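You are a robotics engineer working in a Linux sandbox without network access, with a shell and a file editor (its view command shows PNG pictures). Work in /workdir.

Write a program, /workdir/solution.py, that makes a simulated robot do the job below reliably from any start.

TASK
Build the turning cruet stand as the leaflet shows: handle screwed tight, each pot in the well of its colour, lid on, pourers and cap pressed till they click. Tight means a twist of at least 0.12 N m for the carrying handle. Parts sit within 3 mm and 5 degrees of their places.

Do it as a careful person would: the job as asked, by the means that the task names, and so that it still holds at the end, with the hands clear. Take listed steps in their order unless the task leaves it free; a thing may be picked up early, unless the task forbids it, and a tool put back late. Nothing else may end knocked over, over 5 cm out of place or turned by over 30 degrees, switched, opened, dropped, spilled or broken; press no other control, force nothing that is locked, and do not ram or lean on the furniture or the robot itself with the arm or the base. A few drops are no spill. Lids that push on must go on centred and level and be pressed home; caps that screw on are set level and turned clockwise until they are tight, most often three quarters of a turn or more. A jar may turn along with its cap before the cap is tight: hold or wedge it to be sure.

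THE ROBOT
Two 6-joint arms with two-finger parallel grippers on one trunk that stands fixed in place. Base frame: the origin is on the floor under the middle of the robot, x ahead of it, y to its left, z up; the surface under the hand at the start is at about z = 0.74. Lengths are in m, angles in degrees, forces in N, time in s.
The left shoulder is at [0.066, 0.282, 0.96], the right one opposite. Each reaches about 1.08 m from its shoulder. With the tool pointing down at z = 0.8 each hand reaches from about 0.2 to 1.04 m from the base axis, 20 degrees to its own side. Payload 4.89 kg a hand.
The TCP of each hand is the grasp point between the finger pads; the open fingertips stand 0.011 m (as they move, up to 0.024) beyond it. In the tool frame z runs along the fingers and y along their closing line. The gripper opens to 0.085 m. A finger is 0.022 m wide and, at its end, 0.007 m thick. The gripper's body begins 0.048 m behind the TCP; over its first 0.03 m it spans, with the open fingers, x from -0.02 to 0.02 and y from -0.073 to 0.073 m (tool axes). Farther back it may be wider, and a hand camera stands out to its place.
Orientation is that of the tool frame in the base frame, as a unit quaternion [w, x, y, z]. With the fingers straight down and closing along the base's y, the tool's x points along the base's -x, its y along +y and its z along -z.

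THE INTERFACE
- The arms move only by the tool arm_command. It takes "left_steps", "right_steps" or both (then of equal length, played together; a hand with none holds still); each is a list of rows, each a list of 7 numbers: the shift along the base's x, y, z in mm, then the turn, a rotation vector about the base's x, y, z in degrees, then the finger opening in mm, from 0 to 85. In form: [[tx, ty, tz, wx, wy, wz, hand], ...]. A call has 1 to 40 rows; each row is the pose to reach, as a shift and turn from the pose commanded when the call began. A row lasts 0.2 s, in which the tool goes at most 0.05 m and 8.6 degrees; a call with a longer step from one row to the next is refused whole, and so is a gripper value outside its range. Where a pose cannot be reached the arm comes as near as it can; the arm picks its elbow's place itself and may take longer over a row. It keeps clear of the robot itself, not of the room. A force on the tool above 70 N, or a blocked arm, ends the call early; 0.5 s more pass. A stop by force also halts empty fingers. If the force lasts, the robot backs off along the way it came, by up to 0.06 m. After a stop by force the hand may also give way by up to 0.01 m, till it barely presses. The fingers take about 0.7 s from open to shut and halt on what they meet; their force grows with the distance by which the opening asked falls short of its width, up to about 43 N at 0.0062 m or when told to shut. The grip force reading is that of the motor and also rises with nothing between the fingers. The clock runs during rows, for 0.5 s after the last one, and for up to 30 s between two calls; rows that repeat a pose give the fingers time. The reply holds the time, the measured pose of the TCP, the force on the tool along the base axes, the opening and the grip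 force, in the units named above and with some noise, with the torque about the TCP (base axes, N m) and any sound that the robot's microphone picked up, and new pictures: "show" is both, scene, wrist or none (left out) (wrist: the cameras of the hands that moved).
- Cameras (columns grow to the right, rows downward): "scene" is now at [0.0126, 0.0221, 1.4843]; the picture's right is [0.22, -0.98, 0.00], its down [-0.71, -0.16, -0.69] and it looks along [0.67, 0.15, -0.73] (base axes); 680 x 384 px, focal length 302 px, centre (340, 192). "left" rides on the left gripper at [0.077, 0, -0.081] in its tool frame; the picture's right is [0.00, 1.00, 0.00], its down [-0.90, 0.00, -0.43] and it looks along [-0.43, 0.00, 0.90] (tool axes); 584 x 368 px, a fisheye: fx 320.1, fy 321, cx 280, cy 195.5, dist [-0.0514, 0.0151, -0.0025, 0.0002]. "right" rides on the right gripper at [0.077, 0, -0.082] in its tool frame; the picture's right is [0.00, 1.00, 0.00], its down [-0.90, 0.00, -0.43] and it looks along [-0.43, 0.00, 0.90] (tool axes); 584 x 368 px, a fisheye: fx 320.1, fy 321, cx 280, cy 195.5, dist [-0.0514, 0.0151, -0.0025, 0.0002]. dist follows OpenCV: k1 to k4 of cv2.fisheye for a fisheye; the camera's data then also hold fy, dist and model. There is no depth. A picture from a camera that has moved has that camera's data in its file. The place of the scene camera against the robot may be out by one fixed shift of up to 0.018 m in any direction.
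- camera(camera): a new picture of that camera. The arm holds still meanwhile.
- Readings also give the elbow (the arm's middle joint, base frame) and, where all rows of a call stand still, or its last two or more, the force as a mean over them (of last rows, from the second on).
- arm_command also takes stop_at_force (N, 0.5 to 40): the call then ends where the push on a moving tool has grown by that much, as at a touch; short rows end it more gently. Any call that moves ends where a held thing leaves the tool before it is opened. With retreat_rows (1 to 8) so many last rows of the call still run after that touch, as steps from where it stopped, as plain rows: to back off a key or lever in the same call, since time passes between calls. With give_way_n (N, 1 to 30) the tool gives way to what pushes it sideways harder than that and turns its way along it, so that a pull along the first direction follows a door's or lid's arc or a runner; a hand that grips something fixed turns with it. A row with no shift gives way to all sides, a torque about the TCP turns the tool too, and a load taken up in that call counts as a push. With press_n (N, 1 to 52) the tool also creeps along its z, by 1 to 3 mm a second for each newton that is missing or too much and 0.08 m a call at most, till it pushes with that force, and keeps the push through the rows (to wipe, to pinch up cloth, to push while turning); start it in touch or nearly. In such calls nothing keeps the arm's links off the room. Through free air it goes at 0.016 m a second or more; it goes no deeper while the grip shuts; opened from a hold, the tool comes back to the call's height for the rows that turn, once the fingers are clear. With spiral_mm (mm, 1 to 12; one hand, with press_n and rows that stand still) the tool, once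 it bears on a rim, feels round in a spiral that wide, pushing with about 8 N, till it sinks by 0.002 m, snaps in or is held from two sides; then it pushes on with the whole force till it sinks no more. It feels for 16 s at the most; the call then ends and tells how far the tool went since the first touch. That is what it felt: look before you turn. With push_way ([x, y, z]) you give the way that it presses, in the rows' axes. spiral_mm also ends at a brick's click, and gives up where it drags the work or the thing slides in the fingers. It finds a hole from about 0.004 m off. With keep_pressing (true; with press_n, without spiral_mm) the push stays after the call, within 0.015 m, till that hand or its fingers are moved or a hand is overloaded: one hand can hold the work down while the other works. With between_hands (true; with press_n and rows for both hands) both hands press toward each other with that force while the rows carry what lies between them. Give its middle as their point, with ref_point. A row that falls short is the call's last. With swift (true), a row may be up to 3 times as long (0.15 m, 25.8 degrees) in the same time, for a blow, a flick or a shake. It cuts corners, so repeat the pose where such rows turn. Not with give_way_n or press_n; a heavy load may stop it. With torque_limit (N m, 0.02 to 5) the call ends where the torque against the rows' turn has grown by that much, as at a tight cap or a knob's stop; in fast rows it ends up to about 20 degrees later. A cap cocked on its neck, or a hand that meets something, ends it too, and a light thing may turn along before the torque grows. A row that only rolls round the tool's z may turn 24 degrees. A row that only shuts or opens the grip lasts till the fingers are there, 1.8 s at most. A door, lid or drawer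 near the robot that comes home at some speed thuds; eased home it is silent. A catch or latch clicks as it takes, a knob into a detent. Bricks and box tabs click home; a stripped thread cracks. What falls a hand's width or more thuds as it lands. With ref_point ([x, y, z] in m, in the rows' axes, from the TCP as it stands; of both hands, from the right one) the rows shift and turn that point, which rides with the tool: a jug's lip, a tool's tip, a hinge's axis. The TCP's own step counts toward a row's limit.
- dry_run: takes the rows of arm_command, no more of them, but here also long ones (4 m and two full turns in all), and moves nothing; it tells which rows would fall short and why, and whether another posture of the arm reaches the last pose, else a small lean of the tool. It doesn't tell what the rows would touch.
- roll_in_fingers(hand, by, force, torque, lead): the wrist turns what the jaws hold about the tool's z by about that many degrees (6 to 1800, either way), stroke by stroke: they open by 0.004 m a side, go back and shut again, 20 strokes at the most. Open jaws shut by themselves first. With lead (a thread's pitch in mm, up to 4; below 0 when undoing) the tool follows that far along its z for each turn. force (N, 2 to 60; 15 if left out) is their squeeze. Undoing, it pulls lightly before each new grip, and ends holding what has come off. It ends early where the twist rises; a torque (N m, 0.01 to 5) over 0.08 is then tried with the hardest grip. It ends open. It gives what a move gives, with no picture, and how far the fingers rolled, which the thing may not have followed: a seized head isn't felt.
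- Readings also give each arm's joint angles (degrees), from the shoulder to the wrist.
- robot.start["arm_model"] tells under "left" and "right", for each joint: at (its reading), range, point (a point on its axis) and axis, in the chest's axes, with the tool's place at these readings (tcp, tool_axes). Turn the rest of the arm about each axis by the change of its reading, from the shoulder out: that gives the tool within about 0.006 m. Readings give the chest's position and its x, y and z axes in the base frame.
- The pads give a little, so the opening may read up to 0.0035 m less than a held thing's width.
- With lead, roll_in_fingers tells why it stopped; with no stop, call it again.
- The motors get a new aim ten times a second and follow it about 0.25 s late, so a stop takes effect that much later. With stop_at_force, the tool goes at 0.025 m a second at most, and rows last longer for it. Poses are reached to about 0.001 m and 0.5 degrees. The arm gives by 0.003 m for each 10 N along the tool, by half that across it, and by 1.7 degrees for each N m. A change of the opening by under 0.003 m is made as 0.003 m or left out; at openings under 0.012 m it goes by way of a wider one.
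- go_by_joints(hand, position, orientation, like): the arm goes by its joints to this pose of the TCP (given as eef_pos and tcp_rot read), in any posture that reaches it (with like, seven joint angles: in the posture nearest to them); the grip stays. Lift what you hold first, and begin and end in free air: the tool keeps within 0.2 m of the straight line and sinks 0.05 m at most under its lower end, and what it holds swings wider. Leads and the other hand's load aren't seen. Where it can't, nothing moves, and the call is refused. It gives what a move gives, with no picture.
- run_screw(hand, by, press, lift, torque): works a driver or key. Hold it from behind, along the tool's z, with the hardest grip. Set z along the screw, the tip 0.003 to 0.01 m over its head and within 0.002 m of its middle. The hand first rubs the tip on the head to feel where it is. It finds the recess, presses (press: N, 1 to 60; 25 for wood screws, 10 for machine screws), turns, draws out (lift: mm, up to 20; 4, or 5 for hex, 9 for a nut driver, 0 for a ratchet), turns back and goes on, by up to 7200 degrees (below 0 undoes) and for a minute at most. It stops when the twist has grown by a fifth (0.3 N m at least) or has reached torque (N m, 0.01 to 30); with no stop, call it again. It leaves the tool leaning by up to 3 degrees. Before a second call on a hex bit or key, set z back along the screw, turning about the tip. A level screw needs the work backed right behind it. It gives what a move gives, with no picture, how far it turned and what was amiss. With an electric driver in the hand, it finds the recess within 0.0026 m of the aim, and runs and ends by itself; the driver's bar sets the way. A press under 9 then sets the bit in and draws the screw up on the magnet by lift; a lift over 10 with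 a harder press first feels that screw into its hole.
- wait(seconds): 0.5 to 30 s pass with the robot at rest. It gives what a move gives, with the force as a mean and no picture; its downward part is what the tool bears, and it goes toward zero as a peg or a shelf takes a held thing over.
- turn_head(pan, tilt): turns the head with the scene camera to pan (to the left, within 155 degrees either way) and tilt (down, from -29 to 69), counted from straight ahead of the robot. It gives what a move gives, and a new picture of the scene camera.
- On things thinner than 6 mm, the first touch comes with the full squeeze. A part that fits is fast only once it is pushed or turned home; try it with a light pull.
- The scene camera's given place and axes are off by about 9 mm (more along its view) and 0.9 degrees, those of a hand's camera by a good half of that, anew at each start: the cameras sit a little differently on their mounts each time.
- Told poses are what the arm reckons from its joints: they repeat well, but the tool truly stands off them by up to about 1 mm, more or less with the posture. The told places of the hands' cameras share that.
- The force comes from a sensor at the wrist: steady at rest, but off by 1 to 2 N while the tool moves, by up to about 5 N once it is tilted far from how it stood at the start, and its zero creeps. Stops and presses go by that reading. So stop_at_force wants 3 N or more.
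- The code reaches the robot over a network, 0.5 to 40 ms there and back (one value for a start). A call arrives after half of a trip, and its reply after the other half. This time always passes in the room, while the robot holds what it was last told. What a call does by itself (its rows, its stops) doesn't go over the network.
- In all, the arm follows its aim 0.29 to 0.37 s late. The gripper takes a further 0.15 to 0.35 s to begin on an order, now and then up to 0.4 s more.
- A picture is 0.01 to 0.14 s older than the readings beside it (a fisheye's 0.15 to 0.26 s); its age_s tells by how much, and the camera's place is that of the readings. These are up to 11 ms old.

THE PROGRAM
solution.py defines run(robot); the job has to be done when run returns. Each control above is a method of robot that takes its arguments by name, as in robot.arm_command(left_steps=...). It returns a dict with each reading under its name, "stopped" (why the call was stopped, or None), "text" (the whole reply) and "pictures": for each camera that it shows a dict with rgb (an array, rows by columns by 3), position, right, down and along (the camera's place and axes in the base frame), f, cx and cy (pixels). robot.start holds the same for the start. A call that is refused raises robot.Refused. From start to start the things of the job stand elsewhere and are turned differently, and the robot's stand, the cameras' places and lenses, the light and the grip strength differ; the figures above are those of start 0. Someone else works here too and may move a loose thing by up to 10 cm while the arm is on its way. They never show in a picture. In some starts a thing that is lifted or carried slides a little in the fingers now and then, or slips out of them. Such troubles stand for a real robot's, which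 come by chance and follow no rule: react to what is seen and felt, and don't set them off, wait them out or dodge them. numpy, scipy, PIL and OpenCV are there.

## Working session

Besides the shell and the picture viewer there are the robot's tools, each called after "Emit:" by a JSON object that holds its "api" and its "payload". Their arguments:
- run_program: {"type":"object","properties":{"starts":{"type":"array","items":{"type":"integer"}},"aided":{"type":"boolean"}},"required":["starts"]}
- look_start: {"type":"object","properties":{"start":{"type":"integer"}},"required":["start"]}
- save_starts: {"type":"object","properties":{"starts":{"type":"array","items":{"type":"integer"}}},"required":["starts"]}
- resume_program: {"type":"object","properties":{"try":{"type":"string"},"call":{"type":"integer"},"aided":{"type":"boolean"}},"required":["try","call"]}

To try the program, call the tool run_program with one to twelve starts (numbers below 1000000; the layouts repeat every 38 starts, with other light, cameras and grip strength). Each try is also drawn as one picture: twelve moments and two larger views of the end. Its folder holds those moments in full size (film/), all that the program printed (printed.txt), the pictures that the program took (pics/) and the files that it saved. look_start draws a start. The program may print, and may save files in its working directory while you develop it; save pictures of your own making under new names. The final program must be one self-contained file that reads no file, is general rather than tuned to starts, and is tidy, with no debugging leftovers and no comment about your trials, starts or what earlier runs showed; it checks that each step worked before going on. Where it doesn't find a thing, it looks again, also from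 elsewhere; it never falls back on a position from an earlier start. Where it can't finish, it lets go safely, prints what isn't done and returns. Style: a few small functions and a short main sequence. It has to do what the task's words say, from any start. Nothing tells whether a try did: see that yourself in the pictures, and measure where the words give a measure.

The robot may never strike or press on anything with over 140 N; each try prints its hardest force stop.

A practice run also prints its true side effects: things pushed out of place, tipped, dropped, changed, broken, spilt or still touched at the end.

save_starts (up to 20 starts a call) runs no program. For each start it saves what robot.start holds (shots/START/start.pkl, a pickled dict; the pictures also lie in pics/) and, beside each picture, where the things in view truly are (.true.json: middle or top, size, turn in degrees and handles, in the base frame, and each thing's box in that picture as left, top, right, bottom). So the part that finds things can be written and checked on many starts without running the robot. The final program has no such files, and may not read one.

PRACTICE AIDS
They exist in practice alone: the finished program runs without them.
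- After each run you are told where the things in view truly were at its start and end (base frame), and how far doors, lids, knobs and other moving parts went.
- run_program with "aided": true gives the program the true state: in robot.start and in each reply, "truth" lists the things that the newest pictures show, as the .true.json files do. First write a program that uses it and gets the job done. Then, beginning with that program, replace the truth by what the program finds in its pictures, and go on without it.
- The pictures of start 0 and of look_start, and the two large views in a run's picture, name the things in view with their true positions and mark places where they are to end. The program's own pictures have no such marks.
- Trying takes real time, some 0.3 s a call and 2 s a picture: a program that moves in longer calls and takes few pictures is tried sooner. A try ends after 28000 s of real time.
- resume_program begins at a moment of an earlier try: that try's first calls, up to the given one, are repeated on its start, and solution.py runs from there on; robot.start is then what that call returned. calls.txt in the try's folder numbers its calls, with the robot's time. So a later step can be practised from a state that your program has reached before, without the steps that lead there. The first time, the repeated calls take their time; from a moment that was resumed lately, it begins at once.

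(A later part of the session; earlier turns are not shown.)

```bash
cd /workdir && ls && wc -l src/*.py dev/*.py && cat dev/mk.sh
```

```text
dev
pics
runs
shots
solution.py
src
start0
tab.py
tab2.py
   64 src/a_geo.py
  119 src/b_shape.py
   53 src/c_models.py
  193 src/d_view.py
   93 src/e_arm.py
  137 src/f_find.py
   45 dev/arm0.py
   37 dev/cal1.py
   19 dev/cal2.py
   26 dev/col1.py
   19 dev/det1.py
   42 dev/geom1.py
   81 dev/hand1.py
   18 dev/kin.py
   12 dev/lg.py
   36 dev/lib0.py
   23 dev/logwrap.py
   19 dev/m1.py
   42 dev/m2.py
   39 dev/m3.py
   27 dev/m4.py
    9 dev/m5.py
   50 dev/m6.py
   14 dev/mont.py
   10 dev/s1.py
   15 dev/s2.py
   80 dev/shapeopt.py
   56 dev/vis.py
 1378 total
#!/bin/sh
# mk.sh extra files...  -> solution.py
cd /workdir; cat src/[a-z]_*.py "$@" > solution.py
```

```bash
cd /workdir && cat src/a_geo.py src/b_shape.py src/c_models.py
```

```text
import itertools
from functools import cached_property

import cv2
import numpy as np
from scipy.spatial.transform import Rotation

MM = 0.001
X, Y, Z = np.eye(3)
DOWN = np.diag([-1.0, 1.0, -1.0])


# ---------------------------------------------------------------- poses (4 x 4 matrices)

def unit(v):
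    return v / np.maximum(np.linalg.norm(v, axis=-1, keepdims=True), 1e-12)


def turn(axis, degrees):
    return Rotation.from_rotvec(np.radians(degrees) * unit(np.asarray(axis, float))).as_matrix()


def pose(place=(0, 0, 0), axes=np.eye(3)):
    frame = np.eye(4)
    frame[:3, :3], frame[:3, 3] = axes, place
    return frame


def inverse(frame):
    return pose(-frame[:3, :3].T @ frame[:3, 3], frame[:3, :3].T)


def apply(frame, points):
    return np.asarray(points) @ frame[:3, :3].T + frame[:3, 3]


def shifted(frame, by):
    return pose(frame[:3, 3] + by, frame[:3, :3])


def nudge(step):
    """The small move that shifts by step[:3] and turns by the rotation vector step[3:]."""
    return pose(step[:3], Rotation.from_rotvec(step[3:]).as_matrix())


def angle(a, b):
    return np.degrees(np.arccos(np.clip(np.sum(unit(a) * unit(b), axis=-1), -1, 1)))


def turned_between(a, b):
    return np.degrees(np.arccos(np.clip((np.sum(a[:3, :3] * b[:3, :3]) - 1) / 2, -1, 1)))


def swing(a, b):
    """The least rotation that takes direction a to direction b."""
    axis = np.cross(a, b)
    if np.linalg.norm(axis) < 1e-9:
        axis = np.cross(a, X if abs(a[0]) < 0.9 else Y)
    return turn(axis, angle(a, b))


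def heading(degrees):
    return np.array([np.cos(np.radians(degrees)), np.sin(np.radians(degrees)), 0.0])


# ---------------------------------------------------------------- the parts' shapes

class Shape:
    """A turned solid, given by its outline in mm, and any further ones on it, each as ((x, y) of its axis, outline).

    An outline runs from the bottom round the outside to the top, as (radius, height) corners;
    a word among them sets the colour of the faces that follow.
    """

    def __init__(self, body, *extras):
        faces, colours, corners = [], [], []
        for axis, outline in (((0, 0), body), *extras):
            last, first = None, len(faces)
            for item in outline:
                if isinstance(item, str):
                    colour = item
                    continue
                if last is not None:
                    faces.append([*axis, *last, *item])
                    colours.append(colour)
                last = item
            corners += [(i, i + 1) for i in range(first, len(faces) - 1)]
        faces, self.colours = np.array(faces, float) * MM, np.array(colours)
        self.axis, self.start, self.run = faces[:, :2], faces[:, 2:4], faces[:, 4:] - faces[:, 2:4]
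        self.length = np.linalg.norm(self.run, axis=1)
        self.normal = unit(self.run[:, ::-1] * [1, -1])
        self.radius, self.height = faces[:, [2, 4]].max(), faces[:, [3, 5]].max()
        self.middle = np.array([0, 0, self.height / 2])
        self.bound = np.hypot(self.radius, self.height / 2)
        self.rims = self.sample_rims(corners)
        self.skin, self.skin_normal, self.skin_colour = self.sample_skin()
        self.colour = max(colours, key=list(self.skin_colour).count)
        self.heart = self.skin[self.skin_colour == self.colour, 2].mean() * Z

    def on_face(self, face, along, bearing):
        """Points and normals of the given faces."""
        r, z = (self.start[face] + along[:, None] * self.run[face]).T
        out = np.stack([np.cos(bearing), np.sin(bearing)], 1)
        return (np.c_[self.axis[face] + r[:, None] * out, z],
                np.c_[self.normal[face, :1] * out, self.normal[face, 1]])

    def sample_rims(self, corners):
        rows = []
        for a, b in corners:
            count = int(np.clip(self.start[b, 0] * 2 * np.pi / (2 * MM), 16, 72))
            bend = self.run[a, 0] * self.run[b, 1] - self.run[a, 1] * self.run[b, 0]
            sharp = self.normal[a] @ self.normal[b] < 0.6 or self.colours[a] != self.colours[b]
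            rows += [(a, b, 2 * np.pi * k / count, bend > 0, sharp) for k in range(count)]
        a, b, bearing, convex, sharp = (np.array(column) for column in zip(*rows))
        points, before = self.on_face(a, np.ones(len(a)), bearing)
        after = self.on_face(b, np.zeros(len(b)), bearing)[1]
        tangent = np.c_[-np.sin(bearing), np.cos(bearing), 0 * bearing]
        return points, tangent, before, after, convex, sharp, a, b

    def sample_skin(self):
        area = 2 * np.pi * (self.start[:, 0] + self.run[:, 0] / 2) * self.length
        spacing = max(2.5 * MM, np.sqrt(area.sum() / 700))
        counts = np.ceil(area / spacing ** 2).astype(int) + 3
        face = np.repeat(np.arange(len(area)), counts)
        along = np.concatenate([(np.arange(n) + 0.5) / n for n in counts])
        return (*self.on_face(face, along, 2.39996 * np.arange(len(face))), self.colours[face])

    def hit(self, eye, rays):
        """For each ray from the eye: at what multiple of its length it meets the solid."""
        slope = rays[:, :2] / np.where(np.abs(rays[:, 2:]) < 1e-7, 1e-7, rays[:, 2:])
        rise = self.start[:, 1] - eye[2]
        ax, ay = (eye[i] - self.axis[:, i] + slope[:, i, None] * rise for i in (0, 1))
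        bx, by = (slope[:, i, None] * self.run[:, 1] for i in (0, 1))
        a = bx * bx + by * by - self.run[:, 0] ** 2
        b = ax * bx + ay * by - self.start[:, 0] * self.run[:, 0]
        c = ax * ax + ay * ay - self.start[:, 0] ** 2
        best = np.full(a.shape, np.inf)
        with np.errstate(all='ignore'):
            root = np.sqrt(b * b - a * c)
            for along in ((-b - root) / a, (-b + root) / a):
                far = (rise + along * self.run[:, 1]) / rays[:, 2:]
                best = np.where((along >= 0) & (along <= 1) & (far > 0) & (far < best), far, best)
        return best.min(1)

    def contour(self, eye):
        """The edges that the eye sees: their points, tangents, outward normals and colours, and which are outlines."""
        points, tangent, before, after, convex, sharp, a, b = self.rims
        sees_a, sees_b = (np.sum(n * (eye - points), 1) > 0 for n in (before, after))
        outline = convex & (sees_a != sees_b)
        use = outline | (sharp & sees_a & sees_b)
        rims = (points[use], tangent[use], unit(before + after)[use], self.colours[np.where(sees_a, a, b)[use]], outline[use])

        offset = eye[:2] - self.axis
        with np.errstate(all='ignore'):
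            lean = self.normal[:, 1] * (eye[2] - self.start[:, 1]) / self.normal[:, 0]
            spread = np.arccos((self.start[:, 0] - lean) / np.linalg.norm(offset, axis=1))
        counts = np.where(np.isfinite(spread) & (self.normal[:, 0] > 0), np.ceil(self.length / (2 * MM)), 0).astype(int)
        face = np.tile(np.repeat(np.arange(len(counts)), counts), 2)
        along = np.tile(np.concatenate([(np.arange(n) + 0.5) / max(n, 1) for n in counts]), 2)
        bearing = np.arctan2(offset[face, 1], offset[face, 0]) + np.repeat([1, -1], len(face) // 2) * spread[face]
        points, normal = self.on_face(face, along, bearing)
        tangent = unit(self.on_face(face, along + 1, bearing)[0] - points)
        sides = (points, tangent, normal, self.colours[face], np.ones(len(face), bool))

        edges = [np.concatenate(pair) for pair in zip(rims, sides)]
        seen = self.hit(eye, edges[0] + 0.3 * MM * edges[2] - eye) > 1
        return [column[seen] for column in edges]



class Slab:
    """The board: a flat block, with its origin in the middle of its underside and the outline of its top face."""

    def __init__(self, width, length, height):
        self.half, self.height = np.array([width, length]) / 2, height
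        self.middle = np.array([0, 0, height / 2])

    def contour(self, eye):
        corners = np.array([[1, -1, 0], [1, 1, 0], [-1, 1, 0], [-1, -1, 0], [1, -1, 0]]) * [*self.half, 0]
        points = np.concatenate([np.linspace(a, b, 62)[1:-1] for a, b in zip(corners, corners[1:])])
        tangent = np.repeat(unit(np.diff(corners, axis=0)), 60, axis=0)
        normal = np.cross(tangent, Z)
        return points + self.height * Z, tangent, normal, np.full(len(points), 'board'), np.ones(len(points), bool)


def cup(colour, radius):
    return [colour, (0, 5), (radius + 2.5, 5), (radius + 2.5, 16.6), (radius, 16.6), (radius, 7), (0, 7)]


def cruet(colour):
    return Shape([colour, (0, 0), (20, 0), (22, 2), (22, 50), (20.1, 55.4), (17, 60.6), (11.5, 65), (11.5, 74), (12.8, 76.3),
                  (12.8, 78), (9, 78), (9, 60), (0, 60)])


TABLE, BOARD = 0.740, 0.752
WELLS = {'pot': (39.6, 39.6), 'holder': (-39.6, 39.6), 'soy': (-39.6, -39.6), 'vinegar': (39.6, -39.6)}
SOCKETS = ((-90, 140), (-70, -160), (-70, -210))
SHAPES = {
    'board': Slab(0.3365, 0.738, BOARD - TABLE),
    'socket': Shape(['board', (9, 0), (12, 0), (12, 14), (9, 14), (9, 0)]),
    'foot': Shape(['dark', (0, 0), (75, 0), (75, 6), (50, 14), (28, 20), (5.9, 20),
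                   'steel', (5.9, 68.7), (3.9, 68.7), (3.9, 80), (2.8, 81), (0, 81)]),
    'ring': Shape(['steel', (7.6, 0), (26, 0), (26, 10), (7.6, 10), (7.6, 0)]),
    'turntable': Shape(['bamboo', (7.5, 0), (86, 0), (86, 5.5), (16, 5.5), (16, 37.6), (14.2, 39.5), (7.5, 39.5), (7.5, 0)],
                       (WELLS['pot'], cup('red', 25.5)), (WELLS['holder'], cup('green', 17.5)),
                       (WELLS['soy'], cup('brown', 23.5)), (WELLS['vinegar'], cup('white', 23.5))),
    'handle': Shape(['steel', (0, 0), (8.6, 0), (8.6, 14), (6.3, 16), (6.3, 58), 'brown', (12, 58), (15, 61.4), (15, 80),
                     (11.2, 84), (0, 84)]),
    'holder': Shape(['green', (0, 0), (15, 0), (16, 1), (16, 49.6), (13.2, 49.6), (13.2, 59), (12, 59),
                     'bamboo', (12, 57.4), (0, 57.4)]),
    'pot': Shape(['red', (0, 0), (22, 0), (24, 2), (24, 40.6), (23, 42), (21, 42), (21, 25), (0, 25)]),
    'soy': cruet('brown'),
    'vinegar': cruet('white'),
    'pourer': Shape(['steel', (0, 0), (6.2, 0), (7.5, 2), (7.5, 8.8), (12.5, 8.8), (12.5, 18.8), (3.9, 21.6), (2.8, 36), (0, 36)]),
    'lid': Shape(['red', (0, 0), (17, 0), (19.5, 7.7), (24, 7.7), (24, 9.3), (8, 16.2), (8, 26.7), (4.7, 30), (0, 30)]),
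    'cap': Shape(['green', (0, 16), (14.5, 16), (14.5, 0), (17, 0), (17, 16.6), (15, 19), (2, 19), 'dark', (0, 19)]),
}


class Thing:
    """One of the shapes at a pose."""

    def __init__(self, kind, frame):
        self.kind, self.shape, self.frame = kind, SHAPES[kind], frame

    @property
    def middle(self):
        return apply(self.frame, self.shape.middle)

    @property
    def axis(self):
        return self.frame[:3, 2]

    @property
    def skin(self):
        return apply(self.frame, self.shape.skin)
```

```bash
cd /workdir && cat src/d_view.py src/e_arm.py
```

```text
# ---------------------------------------------------------------- pictures and the fit of shapes to them

GAMMA = 2.2
BOARD_LIGHT = np.float32([0.4, 0.8, 1.35])
# Logarithms of red over green, blue over green and brightness, in a picture whose board has BOARD_LIGHT: means, spreads.
COLOURS = {
    'board': ((-0.65, 0.5, -0.25), (0.1, 0.08, 0.4)), 'table': ((-0.05, -0.15, -0.05), (0.06, 0.05, 0.35)),
    'bamboo': ((0.45, -0.85, 0), (0.15, 0.2, 0.7)), 'brown': ((0.55, -0.3, -1.3), (0.2, 0.18, 0.7)),
    'red': ((1.8, -0.15, -1.3), (0.5, 0.3, 0.9)), 'green': ((-1.35, -0.8, 0), (0.25, 0.25, 0.8)),
    'dark': ((-0.14, 0.1, -2.3), (0.1, 0.1, 0.5)), 'steel': ((-0.15, 0, 0.4), (0.16, 0.16, 1)),
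    'white': ((-0.08, -0.12, 0.9), (0.08, 0.08, 0.4)), 'cloth': ((0.38, -1.85, 0.7), (0.12, 0.25, 0.5)),
}


def fingertip(gap):
    """How far the fingertips stand beyond the TCP at this opening."""
    return np.sqrt(0.0572 ** 2 - (gap / 2 - 0.0055) ** 2) - 0.033


def finger_boxes(gap):
    """Boxes in the tool frame round the fingers and their links, as (low corner, high corner)."""
    tip, half = fingertip(gap), gap / 2
    boxes = [([-0.0125, half - 0.001, -0.03], [0.0125, half + 0.009, tip + 0.001]),
             ([-0.009, half, -0.03], [0.009, half + 0.017, tip - 0.002]),
             ([-0.02, half - 0.004, -0.08], [0.02, 0.075, tip - 0.036])]
    return np.array(boxes + [([a[0], -b[1], a[2]], [b[0], -a[1], b[2]]) for a, b in boxes])


class View:
    """One picture of a hand's camera, with the hand's pose and opening at that time."""

    def __init__(self, picture, hand):
        self.hand, self.tool, self.gap = hand, hand.tool, hand.gap
        self.focal, self.centre = np.array([picture['f'], picture['fy']]), np.array([picture['cx'], picture['cy']])
        self.bend = np.array(picture['dist'])
        self.rgb = np.asarray(picture['rgb'])
        self.size = np.array(self.rgb.shape[1::-1])
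        self.light = (self.rgb.astype(np.float32) / 255) ** GAMMA

    @property
    def camera(self):
        return self.tool @ self.hand.mount

    @cached_property
    def colours(self):
        """For each colour, how likely each pixel is to show it."""
        blueness = np.log((self.light[..., 2] + 0.004) / (self.light[..., 0] + 0.004))
        board = np.median(self.light[blueness > np.percentile(blueness, 97) - 0.4], axis=0)
        red, green, blue = cv2.split(np.log(cv2.GaussianBlur(self.light, (0, 0), 0.7) * (BOARD_LIGHT / board) + 0.03))
        look = np.dstack([red - green, blue - green, green])
        odds = {name: (1 + np.sum(((look - np.float32(mean)) / np.float32(spread)) ** 2, -1) / 6) ** -4.5 / np.prod(spread)
                for name, (mean, spread) in COLOURS.items()}
        rough = cv2.GaussianBlur(np.abs(green - cv2.GaussianBlur(green, (0, 0), 3)), (0, 0), 1.5)
        odds['table'] /= 1 + (rough / 0.05) ** 6
        total = sum(odds.values()) + 0.2
        shares = {name: (value / total).astype(np.float32) for name, value in odds.items()}
        return dict(shares, steel=shares['steel'] + shares['white'], white=shares['white'] + 0.6 * shares['steel'])

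    def shares(self, colours, pixels):
        """How likely the pixels are to show the colours, which are given one for each row."""
        shares = np.zeros(pixels.shape[:-1])
        for colour in set(colours):
            shares[colours == colour] = sample(self.colours[colour], pixels[colours == colour])[..., 0]
        return shares

    def pixels(self, points):
        local = apply(inverse(self.camera), points)
        off = np.maximum(np.hypot(local[..., 0], local[..., 1]), 1e-9)
        theta = np.arctan2(off, local[..., 2])
        bent = theta * np.polyval([*self.bend[::-1], 1], theta ** 2)
        return self.centre + self.focal * local[..., :2] * (bent / off)[..., None]

    def rays(self, pixels):
        flat = (np.asarray(pixels, float) - self.centre) / self.focal
        theta = bent = np.maximum(np.linalg.norm(flat, axis=-1), 1e-9)
        for _ in range(6):
            theta = bent / np.polyval([*self.bend[::-1], 1], theta ** 2)
        local = np.concatenate([flat * (np.sin(theta) / bent)[..., None], np.cos(theta)[..., None]], -1)
        return local @ self.camera[:3, :3].T

    def shows(self, points, others=()):
        """Which points are in the picture, hidden neither by the fingers nor by the other things."""
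        pixels, eye = self.pixels(points), self.camera[:3, 3]
        seen = np.all((pixels > 6) & (pixels < self.size - 7), -1)
        seen &= np.linalg.norm(pixels - self.centre, axis=-1) < 310
        rays = points - eye + 1e-12
        faces = (finger_boxes(self.gap) - self.hand.mount[:3, 3])[:, :, None] / (rays @ self.tool[:3, :3])
        seen &= np.all(faces.min(1).max(-1) > np.minimum(faces.max(1).min(-1), 1), axis=0)
        ways = unit(rays)
        for thing in others:
            to_middle = thing.middle - eye
            close = seen & ((ways @ to_middle) ** 2 > to_middle @ to_middle - thing.shape.bound ** 2)
            if close.any():
                seen[close] = thing.shape.hit(apply(inverse(thing.frame), eye), rays[close] @ thing.frame[:3, :3]) > 0.99
        return seen


def sample(image, pixels):
    grid = np.asarray(pixels, np.float32).reshape(len(pixels), -1, 2)
    values = cv2.remap(image, grid, None, cv2.INTER_LINEAR, borderMode=cv2.BORDER_REPLICATE)
    return values.reshape(*pixels.shape[:-1], -1)


def contrast(change):
    grey = change.mean(-1, keepdims=True)
    return 60 * np.sqrt(0.5 * grey[..., 0] ** 2 + np.sum((change - grey) ** 2, -1))


def find_edges(view, thing, reach, others=()):
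    """Matches the thing's edges to the picture's, within about reach pixels; from afar, to where its colours end.

    Returns the edge points, how their pixels move across the edge as they shift, the pixel misses and weights.
    """
    points, tangent, normal, colours, outline = thing.shape.contour(apply(inverse(thing.frame), view.camera[:3, 3]))
    points, by_colour = apply(thing.frame, points), reach > 3
    seen = view.shows(points, others) & (outline | (not by_colour))
    points, tangent, normal = points[seen], tangent[seen] @ thing.frame[:3, :3].T, normal[seen] @ thing.frame[:3, :3].T
    if not len(points):
        return points, points, np.zeros(0), np.zeros(0)
    pixels = view.pixels(points)
    rates = (view.pixels(points[:, None] + 1e-5 * np.eye(3)) - pixels[:, None]) / 1e-5
    along = unit(np.einsum('ni,nij->nj', tangent, rates))
    across = along[:, ::-1] * [1, -1]
    across[np.einsum('ni,nij,nj->n', normal, rates, across) < 0] *= -1
    steps = np.arange(-np.ceil(2 * reach) - 2, np.ceil(2 * reach) + 2.1, 0.5)
    line = pixels[:, None] + steps[:, None] * across[:, None]
    if by_colour:
        share = view.shares(colours[seen], line)
        strength = np.maximum(15 * (share[:, :-3] - share[:, 3:]), 0)
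    else:
        light = sum(sample(view.light, line + k * along[:, None]) for k in (-1.2, 0, 1.2)) / 3
        if thing.kind == 'board':
            light = np.maximum(light[..., [2, 2, 2]] - 1.2 * light[..., :1], 0)
        level = cv2.blur(light, (11, 1)) ** 0.6 + 0.02
        strength = contrast((light[:, 3:] - light[:, :-3]) / level[:, 1:-2])
    left, mid, right, offsets = strength[:, :-2], strength[:, 1:-1], strength[:, 2:], steps[1:-4] + 0.75
    merit = np.where((mid >= left) & (mid > right), np.sqrt(mid) * np.exp(-0.5 * (offsets / reach) ** 2), 0)
    pick = np.arange(len(points)), merit.argmax(1)
    miss = offsets[pick[1]] + 0.25 * (right - left)[pick] / np.maximum((2 * mid - left - right)[pick], 1e-6)
    weight = np.clip((mid[pick] - 1.5) / 6, 0, 1) * (merit[pick] > 0) * np.where(outline[seen], 1, 0.5)
    return points, np.einsum('nij,nj->ni', rates, across), np.where(weight > 0, miss, 0), weight


def motion_rows(anchor, points, rates):
    """How the pixels move as the points shift along the anchor's axes and turn about them."""
    return np.c_[rates @ anchor[:3, :3], np.cross(points - anchor[:3, 3], rates) @ anchor[:3, :3]]


def stiffness(slack):
    return 5 / (np.array(slack) * np.repeat([MM, np.radians(1)], 3)) ** 2


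def fit(views, thing, slack, others=(), anchor=None, reaches=(5, 4, 3, 2, 1.5, 1.2, 1.2)):
    """Moves the thing until its edges lie on the pictures' edges.

    slack tells how far it may be expected to move along and about the anchor's axes, in mm and degrees.
    """
    anchor = pose(thing.middle) if anchor is None else anchor
    local, moved = inverse(anchor) @ thing.frame, np.zeros(6)
    for reach in reaches:
        normal, pull = np.diag(stiffness(slack)), -stiffness(slack) * moved
        for view in views:
            points, rates, miss, weight = find_edges(view, thing, reach, others)
            rows = motion_rows(shifted(anchor, anchor[:3, :3] @ moved[:3]), points, rates)
            weighted = rows.T * (weight / (1 + (miss / (0.4 * reach)) ** 2))
            normal, pull = normal + weighted @ rows, pull + weighted @ miss
        moved += np.linalg.solve(normal, pull)
        thing.frame = anchor @ nudge(moved) @ local
    return thing


def calibrate(views, slacks, reaches):
    """Fits the cameras' mounts on their hands together with the things, which are given with their slacks."""
    things, hands = list(slacks), list(dict.fromkeys(view.hand for view in views))
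    prior = np.concatenate([stiffness(slack) for slack in (*slacks.values(), *[(9, 9, 9, 0.5, 0.5, 0.5)] * len(hands))])
    moved = np.zeros(len(prior))
    for reach in reaches:
        normal, pull = np.diag(prior), -prior * moved
        for view, (i, thing) in itertools.product(views, enumerate(things)):
            others = [other for other in things if other is not thing and other.kind != 'board']
            points, rates, miss, weight = find_edges(view, thing, reach, others)
            rows = np.c_[motion_rows(pose(thing.middle), points, rates), -motion_rows(view.camera, points, rates)]
            weighted = rows.T * (weight / (1 + (miss / (0.4 * reach)) ** 2))
            columns = np.r_[6 * i + np.arange(6), 6 * (len(things) + hands.index(view.hand)) + np.arange(6)]
            normal[np.ix_(columns, columns)] += weighted @ rows
            pull[columns] += weighted @ miss
        steps = np.linalg.solve(normal, pull)
        moved += steps
        for thing, step in zip(things, steps.reshape(-1, 6)):
            thing.frame = pose(thing.middle) @ nudge(step) @ pose(-thing.middle) @ thing.frame
        for hand, step in zip(hands, steps.reshape(-1, 6)[len(things):]):
            hand.mount = hand.mount @ nudge(step)


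# ---------------------------------------------------------------- the arms

UPPER_ARM, FOREARM, FULL_STRETCH = 0.425, 0.392, 0.810


class Trouble(Exception):
    """A step went wrong."""


def tool_axes(angles):
    return turn(Z, angles[0]) @ Rotation.from_euler('YXZ', angles[1:], degrees=True).as_matrix() @ DOWN


def facing(place, bearing):
    """The tool pose with the fingers straight down and the camera looking along the bearing."""
    return pose(place, turn(Z, bearing) @ DOWN)


class Hand:
    """One arm with its gripper and camera."""

    def __init__(self, robot, name):
        self.robot, self.name, self.side = robot, name, 1 if name == 'left' else -1
        self.shoulder = np.array([0.06, 0.42 * self.side, 0.96])
        self.home = facing([0.42, 0.36 if name == 'left' else -0.45, 1.12], 0)
        self.read(robot.start)
        self.aim, self.opening = self.tool, min(self.gap, 0.085)
        picture = robot.start['pictures'][name]
        axes = Rotation.from_matrix(np.transpose([picture['right'], picture['down'], picture['along']])).as_matrix()
        self.mount = inverse(self.tool) @ pose(picture['position'], axes)

    def read(self, reply):
        turned = Rotation.from_quat(np.roll(reply[self.name + '_tcp_rot'], -1))
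        self.tool = pose(reply[self.name + '_eef_pos'], turned.as_matrix())
        self.gap, self.reply = reply[self.name + '_finger_gap'], reply

    def posture(self, tool):
        """The angles (swivel, pitch, lean, roll) that bring the tool there, and the three wrist joints' places."""
        last = tool[:3, 3] - 0.242 * tool[:3, 2]
        x, y = (last - self.shoulder)[:2]
        swivel = np.degrees(np.arctan2(y, x) + self.side * np.arcsin(min(0.134 / np.hypot(x, y), 1)))
        local = turn(Z, -swivel) @ tool[:3, :3] @ DOWN
        pitch = np.arctan2(local[0, 2], local[2, 2])
        middle = last - 0.1 * (np.cos(pitch) * heading(swivel) - np.sin(pitch) * Z)
        first = middle + 0.134 * heading(swivel + 90 * self.side)
        rest = np.degrees([pitch, -np.arcsin(local[1, 2]), np.arctan2(local[1, 0], local[1, 1])])
        return np.r_[swivel, rest], np.array([first, middle, last])

    def stretch(self, tool):
        return np.linalg.norm(self.posture(tool)[1][0] - self.shoulder)

    def within_reach(self, tool):
        """The pose, drawn toward the shoulder if it's too far away."""
        while self.stretch(tool) > FULL_STRETCH:
            tool = shifted(tool, 0.003 * unit((self.shoulder - tool[:3, 3]) * [1, 1, 0]))
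        return tool

    def line(self, start, goal, step=0.04):
        """Poses along a straight way, on which the wrist never winds past its limits."""
        first, last = self.posture(start)[0], self.posture(goal)[0]
        shift, change = goal[:3, 3] - start[:3, 3], last - first
        count = int(max(np.linalg.norm(shift) / step, (abs(change[0] + change[3]) + np.abs(change[1:3]).sum()) / 7.5)) + 1
        while True:
            way = [self.within_reach(pose(start[:3, 3] + t * shift, tool_axes(first + t * change)))
                   for t in np.linspace(0, 1, count + 1)]
            if all(turned_between(a, b) < 8 and np.linalg.norm((a - b)[:3, 3]) < 0.048 for a, b in zip(way, way[1:])):
                return way[1:]
            count += 1

    def follow(self, way, **options):
        """Goes through the poses; returns why the arm stopped early, if it did."""
        for part in (way[i:i + 40] for i in range(0, len(way), 40)):
            turns = Rotation.from_matrix([tool[:3, :3] @ self.aim[:3, :3].T for tool in part]).as_rotvec(degrees=True)
            rows = np.c_[[(tool - self.aim)[:3, 3] / MM for tool in part], turns, [self.opening / MM] * len(part)]
            self.read(self.robot.arm_command(**{self.name + '_steps': rows.tolist()}, **options))
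            if self.reply['stopped']:
                self.aim = self.tool
                return self.reply['stopped']
            self.aim = part[-1]

    def move(self, *goals, step=0.04):
        """Goes to each goal in turn and comes to rest."""
        way = [self.aim]
        for goal in goals:
            way += self.line(way[-1], goal, step)
        stopped = self.follow(way[1:] + way[-1:] * 2)
        if stopped:
            raise Trouble(f'the {self.name} arm stopped: {stopped}')

    def look(self):
        return View(self.robot.camera(camera=self.name)['pictures'][self.name], self)
```

```bash
cd /workdir && cat src/f_find.py dev/s2.py dev/logwrap.py dev/vis.py dev/det1.py dev/det.sh
```

```text
# ---------------------------------------------------------------- finding the parts

PARTS = ('turntable', 'foot', 'soy', 'vinegar', 'pot', 'holder', 'handle', 'lid', 'cap', 'ring', 'pourer', 'pourer 2')
CELL, SIGHT = 0.004, 0.48
CONVINCING = 0.25


def kind_of(name):
    return name.split()[0]


def colour_match(views, thing, others=()):
    """How much of the thing the pictures show, in skin points, and what share of that has its proper colour."""
    skin, normal = thing.skin, thing.shape.skin_normal @ thing.frame[:3, :3].T
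    area = proper = 1e-6
    for view in views:
        slant = np.sum(normal * unit(view.camera[:3, 3] - skin), 1)
        seen = slant > 0.1
        seen[seen] = view.shows(skin[seen] + MM * normal[seen], others)
        proper += slant[seen] @ view.shares(thing.shape.skin_colour[seen], view.pixels(skin[seen]))
        area += slant[seen].sum()
    return area / len(views), proper / area


def agreement(views, thing, others=()):
    """How many edge points of the thing a picture shows, and how well (0 to 1) edges and colours bear it out."""
    edges = [find_edges(view, thing, 1.5, others) for view in views]
    miss, weight = (np.concatenate([found[k] for found in edges]) for k in (2, 3))
    if len(miss) < 20:
        return 0, 0
    on_edge = np.mean(np.sqrt(weight) * np.exp(-0.5 * (miss / 0.9) ** 2))
    return len(miss) / len(views), on_edge * colour_match(views, thing, [thing, *others])[1]


def views_of_place(views, place):
    around = place + 0.015 * np.array([X, -X, Y, -Y])
    return [view for view in views if np.linalg.norm(place - view.camera[:3, 3]) < SIGHT and view.shows(around).any()]


def rough_board(view):
    """Where the largest blue patch of one picture lies."""
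    patch = cv2.morphologyEx(np.uint8(view.colours['board'] > 0.5), cv2.MORPH_OPEN, np.ones((5, 5), np.uint8))
    labels = cv2.connectedComponents(patch)[1]
    if np.count_nonzero(labels) < 10000:
        raise Trouble('the board is not in view')
    rays = view.rays(np.argwhere(labels == 1 + np.bincount(labels.ravel())[1:].argmax())[::5, ::-1])
    points = view.camera[:3, 3] + rays * (BOARD - view.camera[2, 3]) / rays[:, 2:]
    centre, sides, turned = cv2.minAreaRect(np.float32(points[:, :2]))
    turned += 90 * (sides[0] > sides[1])
    return Thing('board', pose([*centre, TABLE], turn(Z, (turned + 90) % 180 - 90)))


class Scene:
    """What is known to lie on the table."""

    def __init__(self, board):
        self.board, self.parts = board, {}

    def things(self, but=None):
        sockets = [Thing('socket', self.board.frame @ pose([x * MM, y * MM, BOARD - TABLE])) for x, y in SOCKETS]
        return [part for name, part in self.parts.items() if name != but] + sockets

    def inside_board(self, points):
        """How far inside the board's outline the points are."""
        return np.min(self.board.shape.half - np.abs(apply(inverse(self.board.frame), points)[..., :2]), -1)

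    def ground(self, points):
        return np.where(self.inside_board(points) > 0, BOARD, TABLE)

    def rested(self, thing):
        """The thing, let down or lifted until it touches the ground."""
        skin = thing.skin
        return Thing(thing.kind, shifted(thing.frame, np.max(self.ground(skin) - skin[:, 2]) * Z))

    def likely_places(self, views, shape, height, others):
        """Where the pictures, laid over each other at this height above the ground, show most of the shape's colour."""
        x, y = np.meshgrid(np.arange(-0.38, 0.34, CELL), np.arange(-0.58, 0.56, CELL), indexing='ij')
        cells = apply(self.board.frame, np.dstack([x, y, 0 * x]))
        cells[..., 2] = self.ground(cells) + height
        votes, voters = np.zeros(x.shape), np.full(x.shape, 1e-3)
        for view in views:
            rays = cells - view.camera[:3, 3]
            seen = (np.linalg.norm(rays, axis=-1) < SIGHT) & ((x < 0.175) | (y < 0.09))
            seen[seen] = view.shows((cells - rays * height / rays[..., 2:])[seen], others)
            votes += seen * sample(view.colours[shape.colour], view.pixels(cells))[..., 0]
            voters += seen
        spread = 0.5 * shape.radius / CELL
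        patches = cv2.GaussianBlur(votes / voters, (0, 0), spread) - 0.6 * cv2.GaussianBlur(votes / voters, (0, 0), 3 * spread)
        peaks = (patches == cv2.dilate(patches, np.ones((7, 7)))) & (patches > max(0.12, 0.45 * patches.max()))
        return cells[peaks][np.argsort(-patches[peaks])][:5]

    def guesses(self, views, kind, others):
        """Each likely place in each stance, with how well it fits the colours and the views that show it."""
        shape, small = SHAPES[kind], SHAPES[kind].radius < 0.03
        stances = [(shape.heart[2], (0, 25, 180) if small else (0,))]
        if small and shape.height > shape.radius:
            stances.append((shape.radius, (90,)))
        for height, tilts in stances:
            ways = [turn(heading(bearing), tilt) for tilt in tilts for bearing in range(0, 360, {25: 90, 90: 30}.get(tilt, 360))]
            if kind == 'turntable':
                ways = [turn(Z, spin) for spin in range(0, 360, 15)]
            for place in self.likely_places(views, shape, height, others):
                near = views_of_place(views, place)
                for way in ways if near else ():
                    thing = self.rested(Thing(kind, pose(place - way @ shape.heart, way)))
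                    area, share = colour_match(near, thing, others)
                    yield area * (share - 0.3), near, thing

    def search(self, views, name):
        """The pose of the part that the pictures bear out best, or None."""
        others, best, found = self.things(but=name), 0, None
        guesses = sorted(self.guesses(views, kind_of(name), others), key=lambda guess: -guess[0])
        for merit, near, thing in guesses[:{'steel': 24, 'bamboo': 4}.get(SHAPES[kind_of(name)].colour, 10)]:
            if merit > 0.5 * guesses[0][0]:
                fit(near, thing, (12, 12, 4, 15, 15, 25), others, reaches=(9, 6, 4, 4, 3, 2, 1.5, 1.2))
                size, match = agreement(near, thing, others)
                if DEBUG: DEBUG.append((name, thing, size, match, merit))
                if size * (match - CONVINCING) > best:
                    best, found = size * (match - CONVINCING), thing
        return found

    def take_stock(self, views):
        """Finds the parts, easy ones first, and lets those that stand upright sharpen the cameras' calibration."""
        for name in PARTS:
            part = self.search(views, name)
            if part:
                self.parts[name] = part
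            if name in ('soy', 'holder', 'ring'):
                standing = [Thing(part.kind, pose(part.frame[:3, 3], swing(part.axis, Z) @ part.frame[:3, :3]))
                            for part in self.parts.values() if angle(part.axis, Z) < 5]
                slacks = {self.rested(part): (3, 3, 0.05, 0.1, 0.1, 5) for part in standing}
                calibrate(views, {self.board: (3, 3, 0.01, 0.01, 0.01, 1), **slacks}, (3, 2, 1.5, 1.2))
                for known, part in self.parts.items():
                    fit(views_of_place(views, part.middle), part, (3, 3, 3, 5, 5, 5), self.things(but=known), reaches=(3, 2, 1.5, 1.2))
DEBUG=[]

def rough_board(v):
    t=np.log(cv2.GaussianBlur(v.light,(0,0),1)+0.004); b=t[...,2]-t[...,0]; m=(b>np.percentile(b,95)-.5).astype(np.uint8)
    m=cv2.morphologyEx(m,cv2.MORPH_OPEN,np.ones((5,5),np.uint8))
    n,lab,st,_=cv2.connectedComponentsWithStats(m); px=np.argwhere(lab==1+st[1:,4].argmax())[::5,::-1]
    r=v.rays(px); e=v.camera[:3,3]; P=e+r*((.752-e[2])/r[:,2:])
    c,size,a=cv2.minAreaRect(P[:,:2].astype(np.float32)); print(np.round(c,3),np.round(size,3),round(a,1)); return np.array([*c,0])
def run(robot):
    L,R=Hand(robot,'left'),Hand(robot,'right'); L.opening=R.opening=.085
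    R.move(R.home); L.move(facing([.5,.15,1.12],0)); c=rough_board(L.look())
    for h,ys in ((L,((.1,90),(.32,90),(.36,-90),(.12,-90))),(R,((-.12,-90),(-.34,-90),(-.38,90),(-.14,90)))):
        for y,b in ys:
            h.move(facing(c+[0,y,.96],b)); h.look()
        h.move(h.home)
    robot.turn_head(pan=150,tilt=-20)


# ---- development logging
import pickle, time as _time
class _Log:
    def __init__(s, robot):
        s._r=robot; s.start=robot.start; s.Refused=robot.Refused; s.log=[('start',{},s._pack(robot.start))]
    def _pack(s,d):
        d=dict(d)
        if d.get('pictures'): d['pictures']={k:dict(p,rgb=cv2.imencode('.png',np.asarray(p['rgb']))[1]) for k,p in d['pictures'].items()}
        return d
    def __getattr__(s,name):
        def call(**kw):
            try: d=getattr(s._r,name)(**kw)
            except s.Refused as e: s.log.append((name,kw,{'refused':str(e)})); raise
            s.log.append((name,kw,s._pack(d))); return d
        return call
_run=run
def run(robot):
    r=_Log(robot); t=_time.process_time()
    try: _run(r)
    finally:
        pickle.dump(r.log,open('log.pkl','wb')); print('calls',len(r.log)-1,'cpu',round(_time.process_time()-t))
import sys,pickle,glob,json
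sys.path.insert(0,'/workdir/dev')
for f in sorted(glob.glob('/workdir/src/[a-z]_*.py')): exec(compile(open(f).read(),f,'exec'))
from lg import *
np.set_printoptions(suppress=True,precision=3,linewidth=160)
NAME={'iron foot':'foot','bearing ring':'ring','bamboo turntable':'turntable','soy sauce cruet':'soy','vinegar cruet':'vinegar','chilli pot':'pot','chilli pot lid':'lid','toothpick holder':'holder','carrying handle':'handle','steel pourer':'pourer','toothpick cap':'cap'}
M0=pose([0.077,0,-0.0815],Rotation.from_euler('ZYX',[90,0,-25.5],degrees=True).as_matrix())
def campose(p):
    return pose(p['position'],Rotation.from_matrix(np.array([p['right'],p['down'],p['along']]).T).as_matrix())
def draw(view,items,sc=2,rgb=None):
    i=cv2.resize((view.rgb if rgb is None else rgb)[:,:,::-1].copy(),None,fx=sc,fy=sc,interpolation=cv2.INTER_CUBIC)
    for t in items:
        P,T,N,C_,O=t.shape.contour(apply(inverse(t.frame),view.camera[:3,3])); P=apply(t.frame,P)
        if not len(P): continue
        s=view.shows(P,[x for x in items if x is not t and x.kind!='board'])
        for (u,v),o in zip((view.pixels(P[s])+0.5)*sc-0.5,O[s]):
            u,v=int(round(u)),int(round(v))
            i[max(v,0):v+1+(sc>2),max(u,0):u+1+(sc>2)]=(0,255,255) if o else (255,0,255)
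    return cv2.rotate(i,cv2.ROTATE_180)
def unpack(d):
    d=dict(d)
    if d.get('pictures'): d['pictures']={k:dict(p,rgb=cv2.imdecode(p['rgb'],1)) for k,p in d['pictures'].items()}
    return d
class Replay:
    """Plays back a logged try."""
    class Refused(Exception): pass
    class End(BaseException): pass
    def __init__(s,run):
        s.log=load(run); s.start=unpack(s.log[0][2]); s.k=0
    def __getattr__(s,name):
        def call(**kw):
            s.k+=1
            if s.k>=len(s.log) or s.log[s.k][0]!=name: raise s.End(s.k)
            d=s.log[s.k][2]
            if 'refused' in d: raise s.Refused(d['refused'])
            return unpack(d)
        return call
def views_of(run):
    """All hand views of a logged try: (call index, hand name, View, truth); and the hands."""
    r=Replay(run); H={n:Hand(r,n) for n in('left','right')}; out=[]
    for k,(name,kw,d) in enumerate(r.log[1:],1):
        if 'left_eef_pos' in d:
            for h in H.values(): h.read(d)
        if name=='camera' and kw['camera'] in H:
            h=H[kw['camera']]; v=View(unpack(d)['pictures'][h.name],h); v.k,v.name,v.truth=k,h.name,d.get('truth'); out.append(v)
    return out,H
def truths(V):
    T={}
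    for v in V:
        for t in v.truth or []:
            n=NAME.get(t['name'],t['name'])
            if n=='pourer' and n in T and np.linalg.norm(np.array(T[n]['centre'])-t['centre'])>.02: n='pourer2'
            T[n]=t
    return T
def dmount(h): return np.r_[(h.mount[:3,3]-M0[:3,3])*1000,Rotation.from_matrix(h.mount[:3,:3]@M0[:3,:3].T).as_rotvec(degrees=True)].round(2)
RUNS=sorted(x.split('/')[-1] for x in glob.glob('/workdir/runs/013_*'))
from vis import *
import time
def survey_offline(run):
    V,H=views_of(run); V=V[:9]
    b=rough_board(V[0]); calibrate(V,{b:(20,20,.01,.01,.01,3)},(16,14,12,9,6,4,3,2,1.5))
    return V,H,Scene(b)
if __name__=='__main__':
  for run in sys.argv[1:] or RUNS:
    t0=time.time(); V,H,S=survey_offline(run); T=truths(V); o=[]; DEBUG[:]=[(0,)*5]
    S.take_stock(V[1:])
    for n in PARTS:
        f=S.parts.get(n)
        if f is None: o.append(f'{n}: NONE'); continue
        S.parts[n]=f; x=min((x for k,x in T.items() if k.startswith(kind_of(n))),key=lambda x:np.linalg.norm(f.middle-x['centre']))
        D=[d for d in DEBUG if d[0]==n]; me=[d for d in D if d[1] is f][0]
        rival=max([d for d in D if np.linalg.norm(d[1].middle-f.middle)>.004 or angle(d[1].axis,f.axis)>15],key=lambda d:d[2]*(d[3]-CONVINCING),default=(0,0,0,0))
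        e=np.linalg.norm(f.middle-x['centre'])*1000; dt=angle(f.axis,Z)-x['tilt']
        o.append(f"{n[:4]} {e:.1f}/{dt:.0f} {me[3]:.2f}({rival[3]:.2f})"+('!!!' if e>3 or abs(dt)>8 else ''))
    print(run[4:],f'{time.time()-t0:.0f}s',len(DEBUG),' | '.join(o),flush=True)
export OMP_NUM_THREADS=1; (python det1.py 013_start{39,40,41,44,46,47} > /tmp/o1 &  python det1.py 013_start{48,50,51,53,54,55} > /tmp/o2; wait); cat /tmp/o1 /tmp/o2
```

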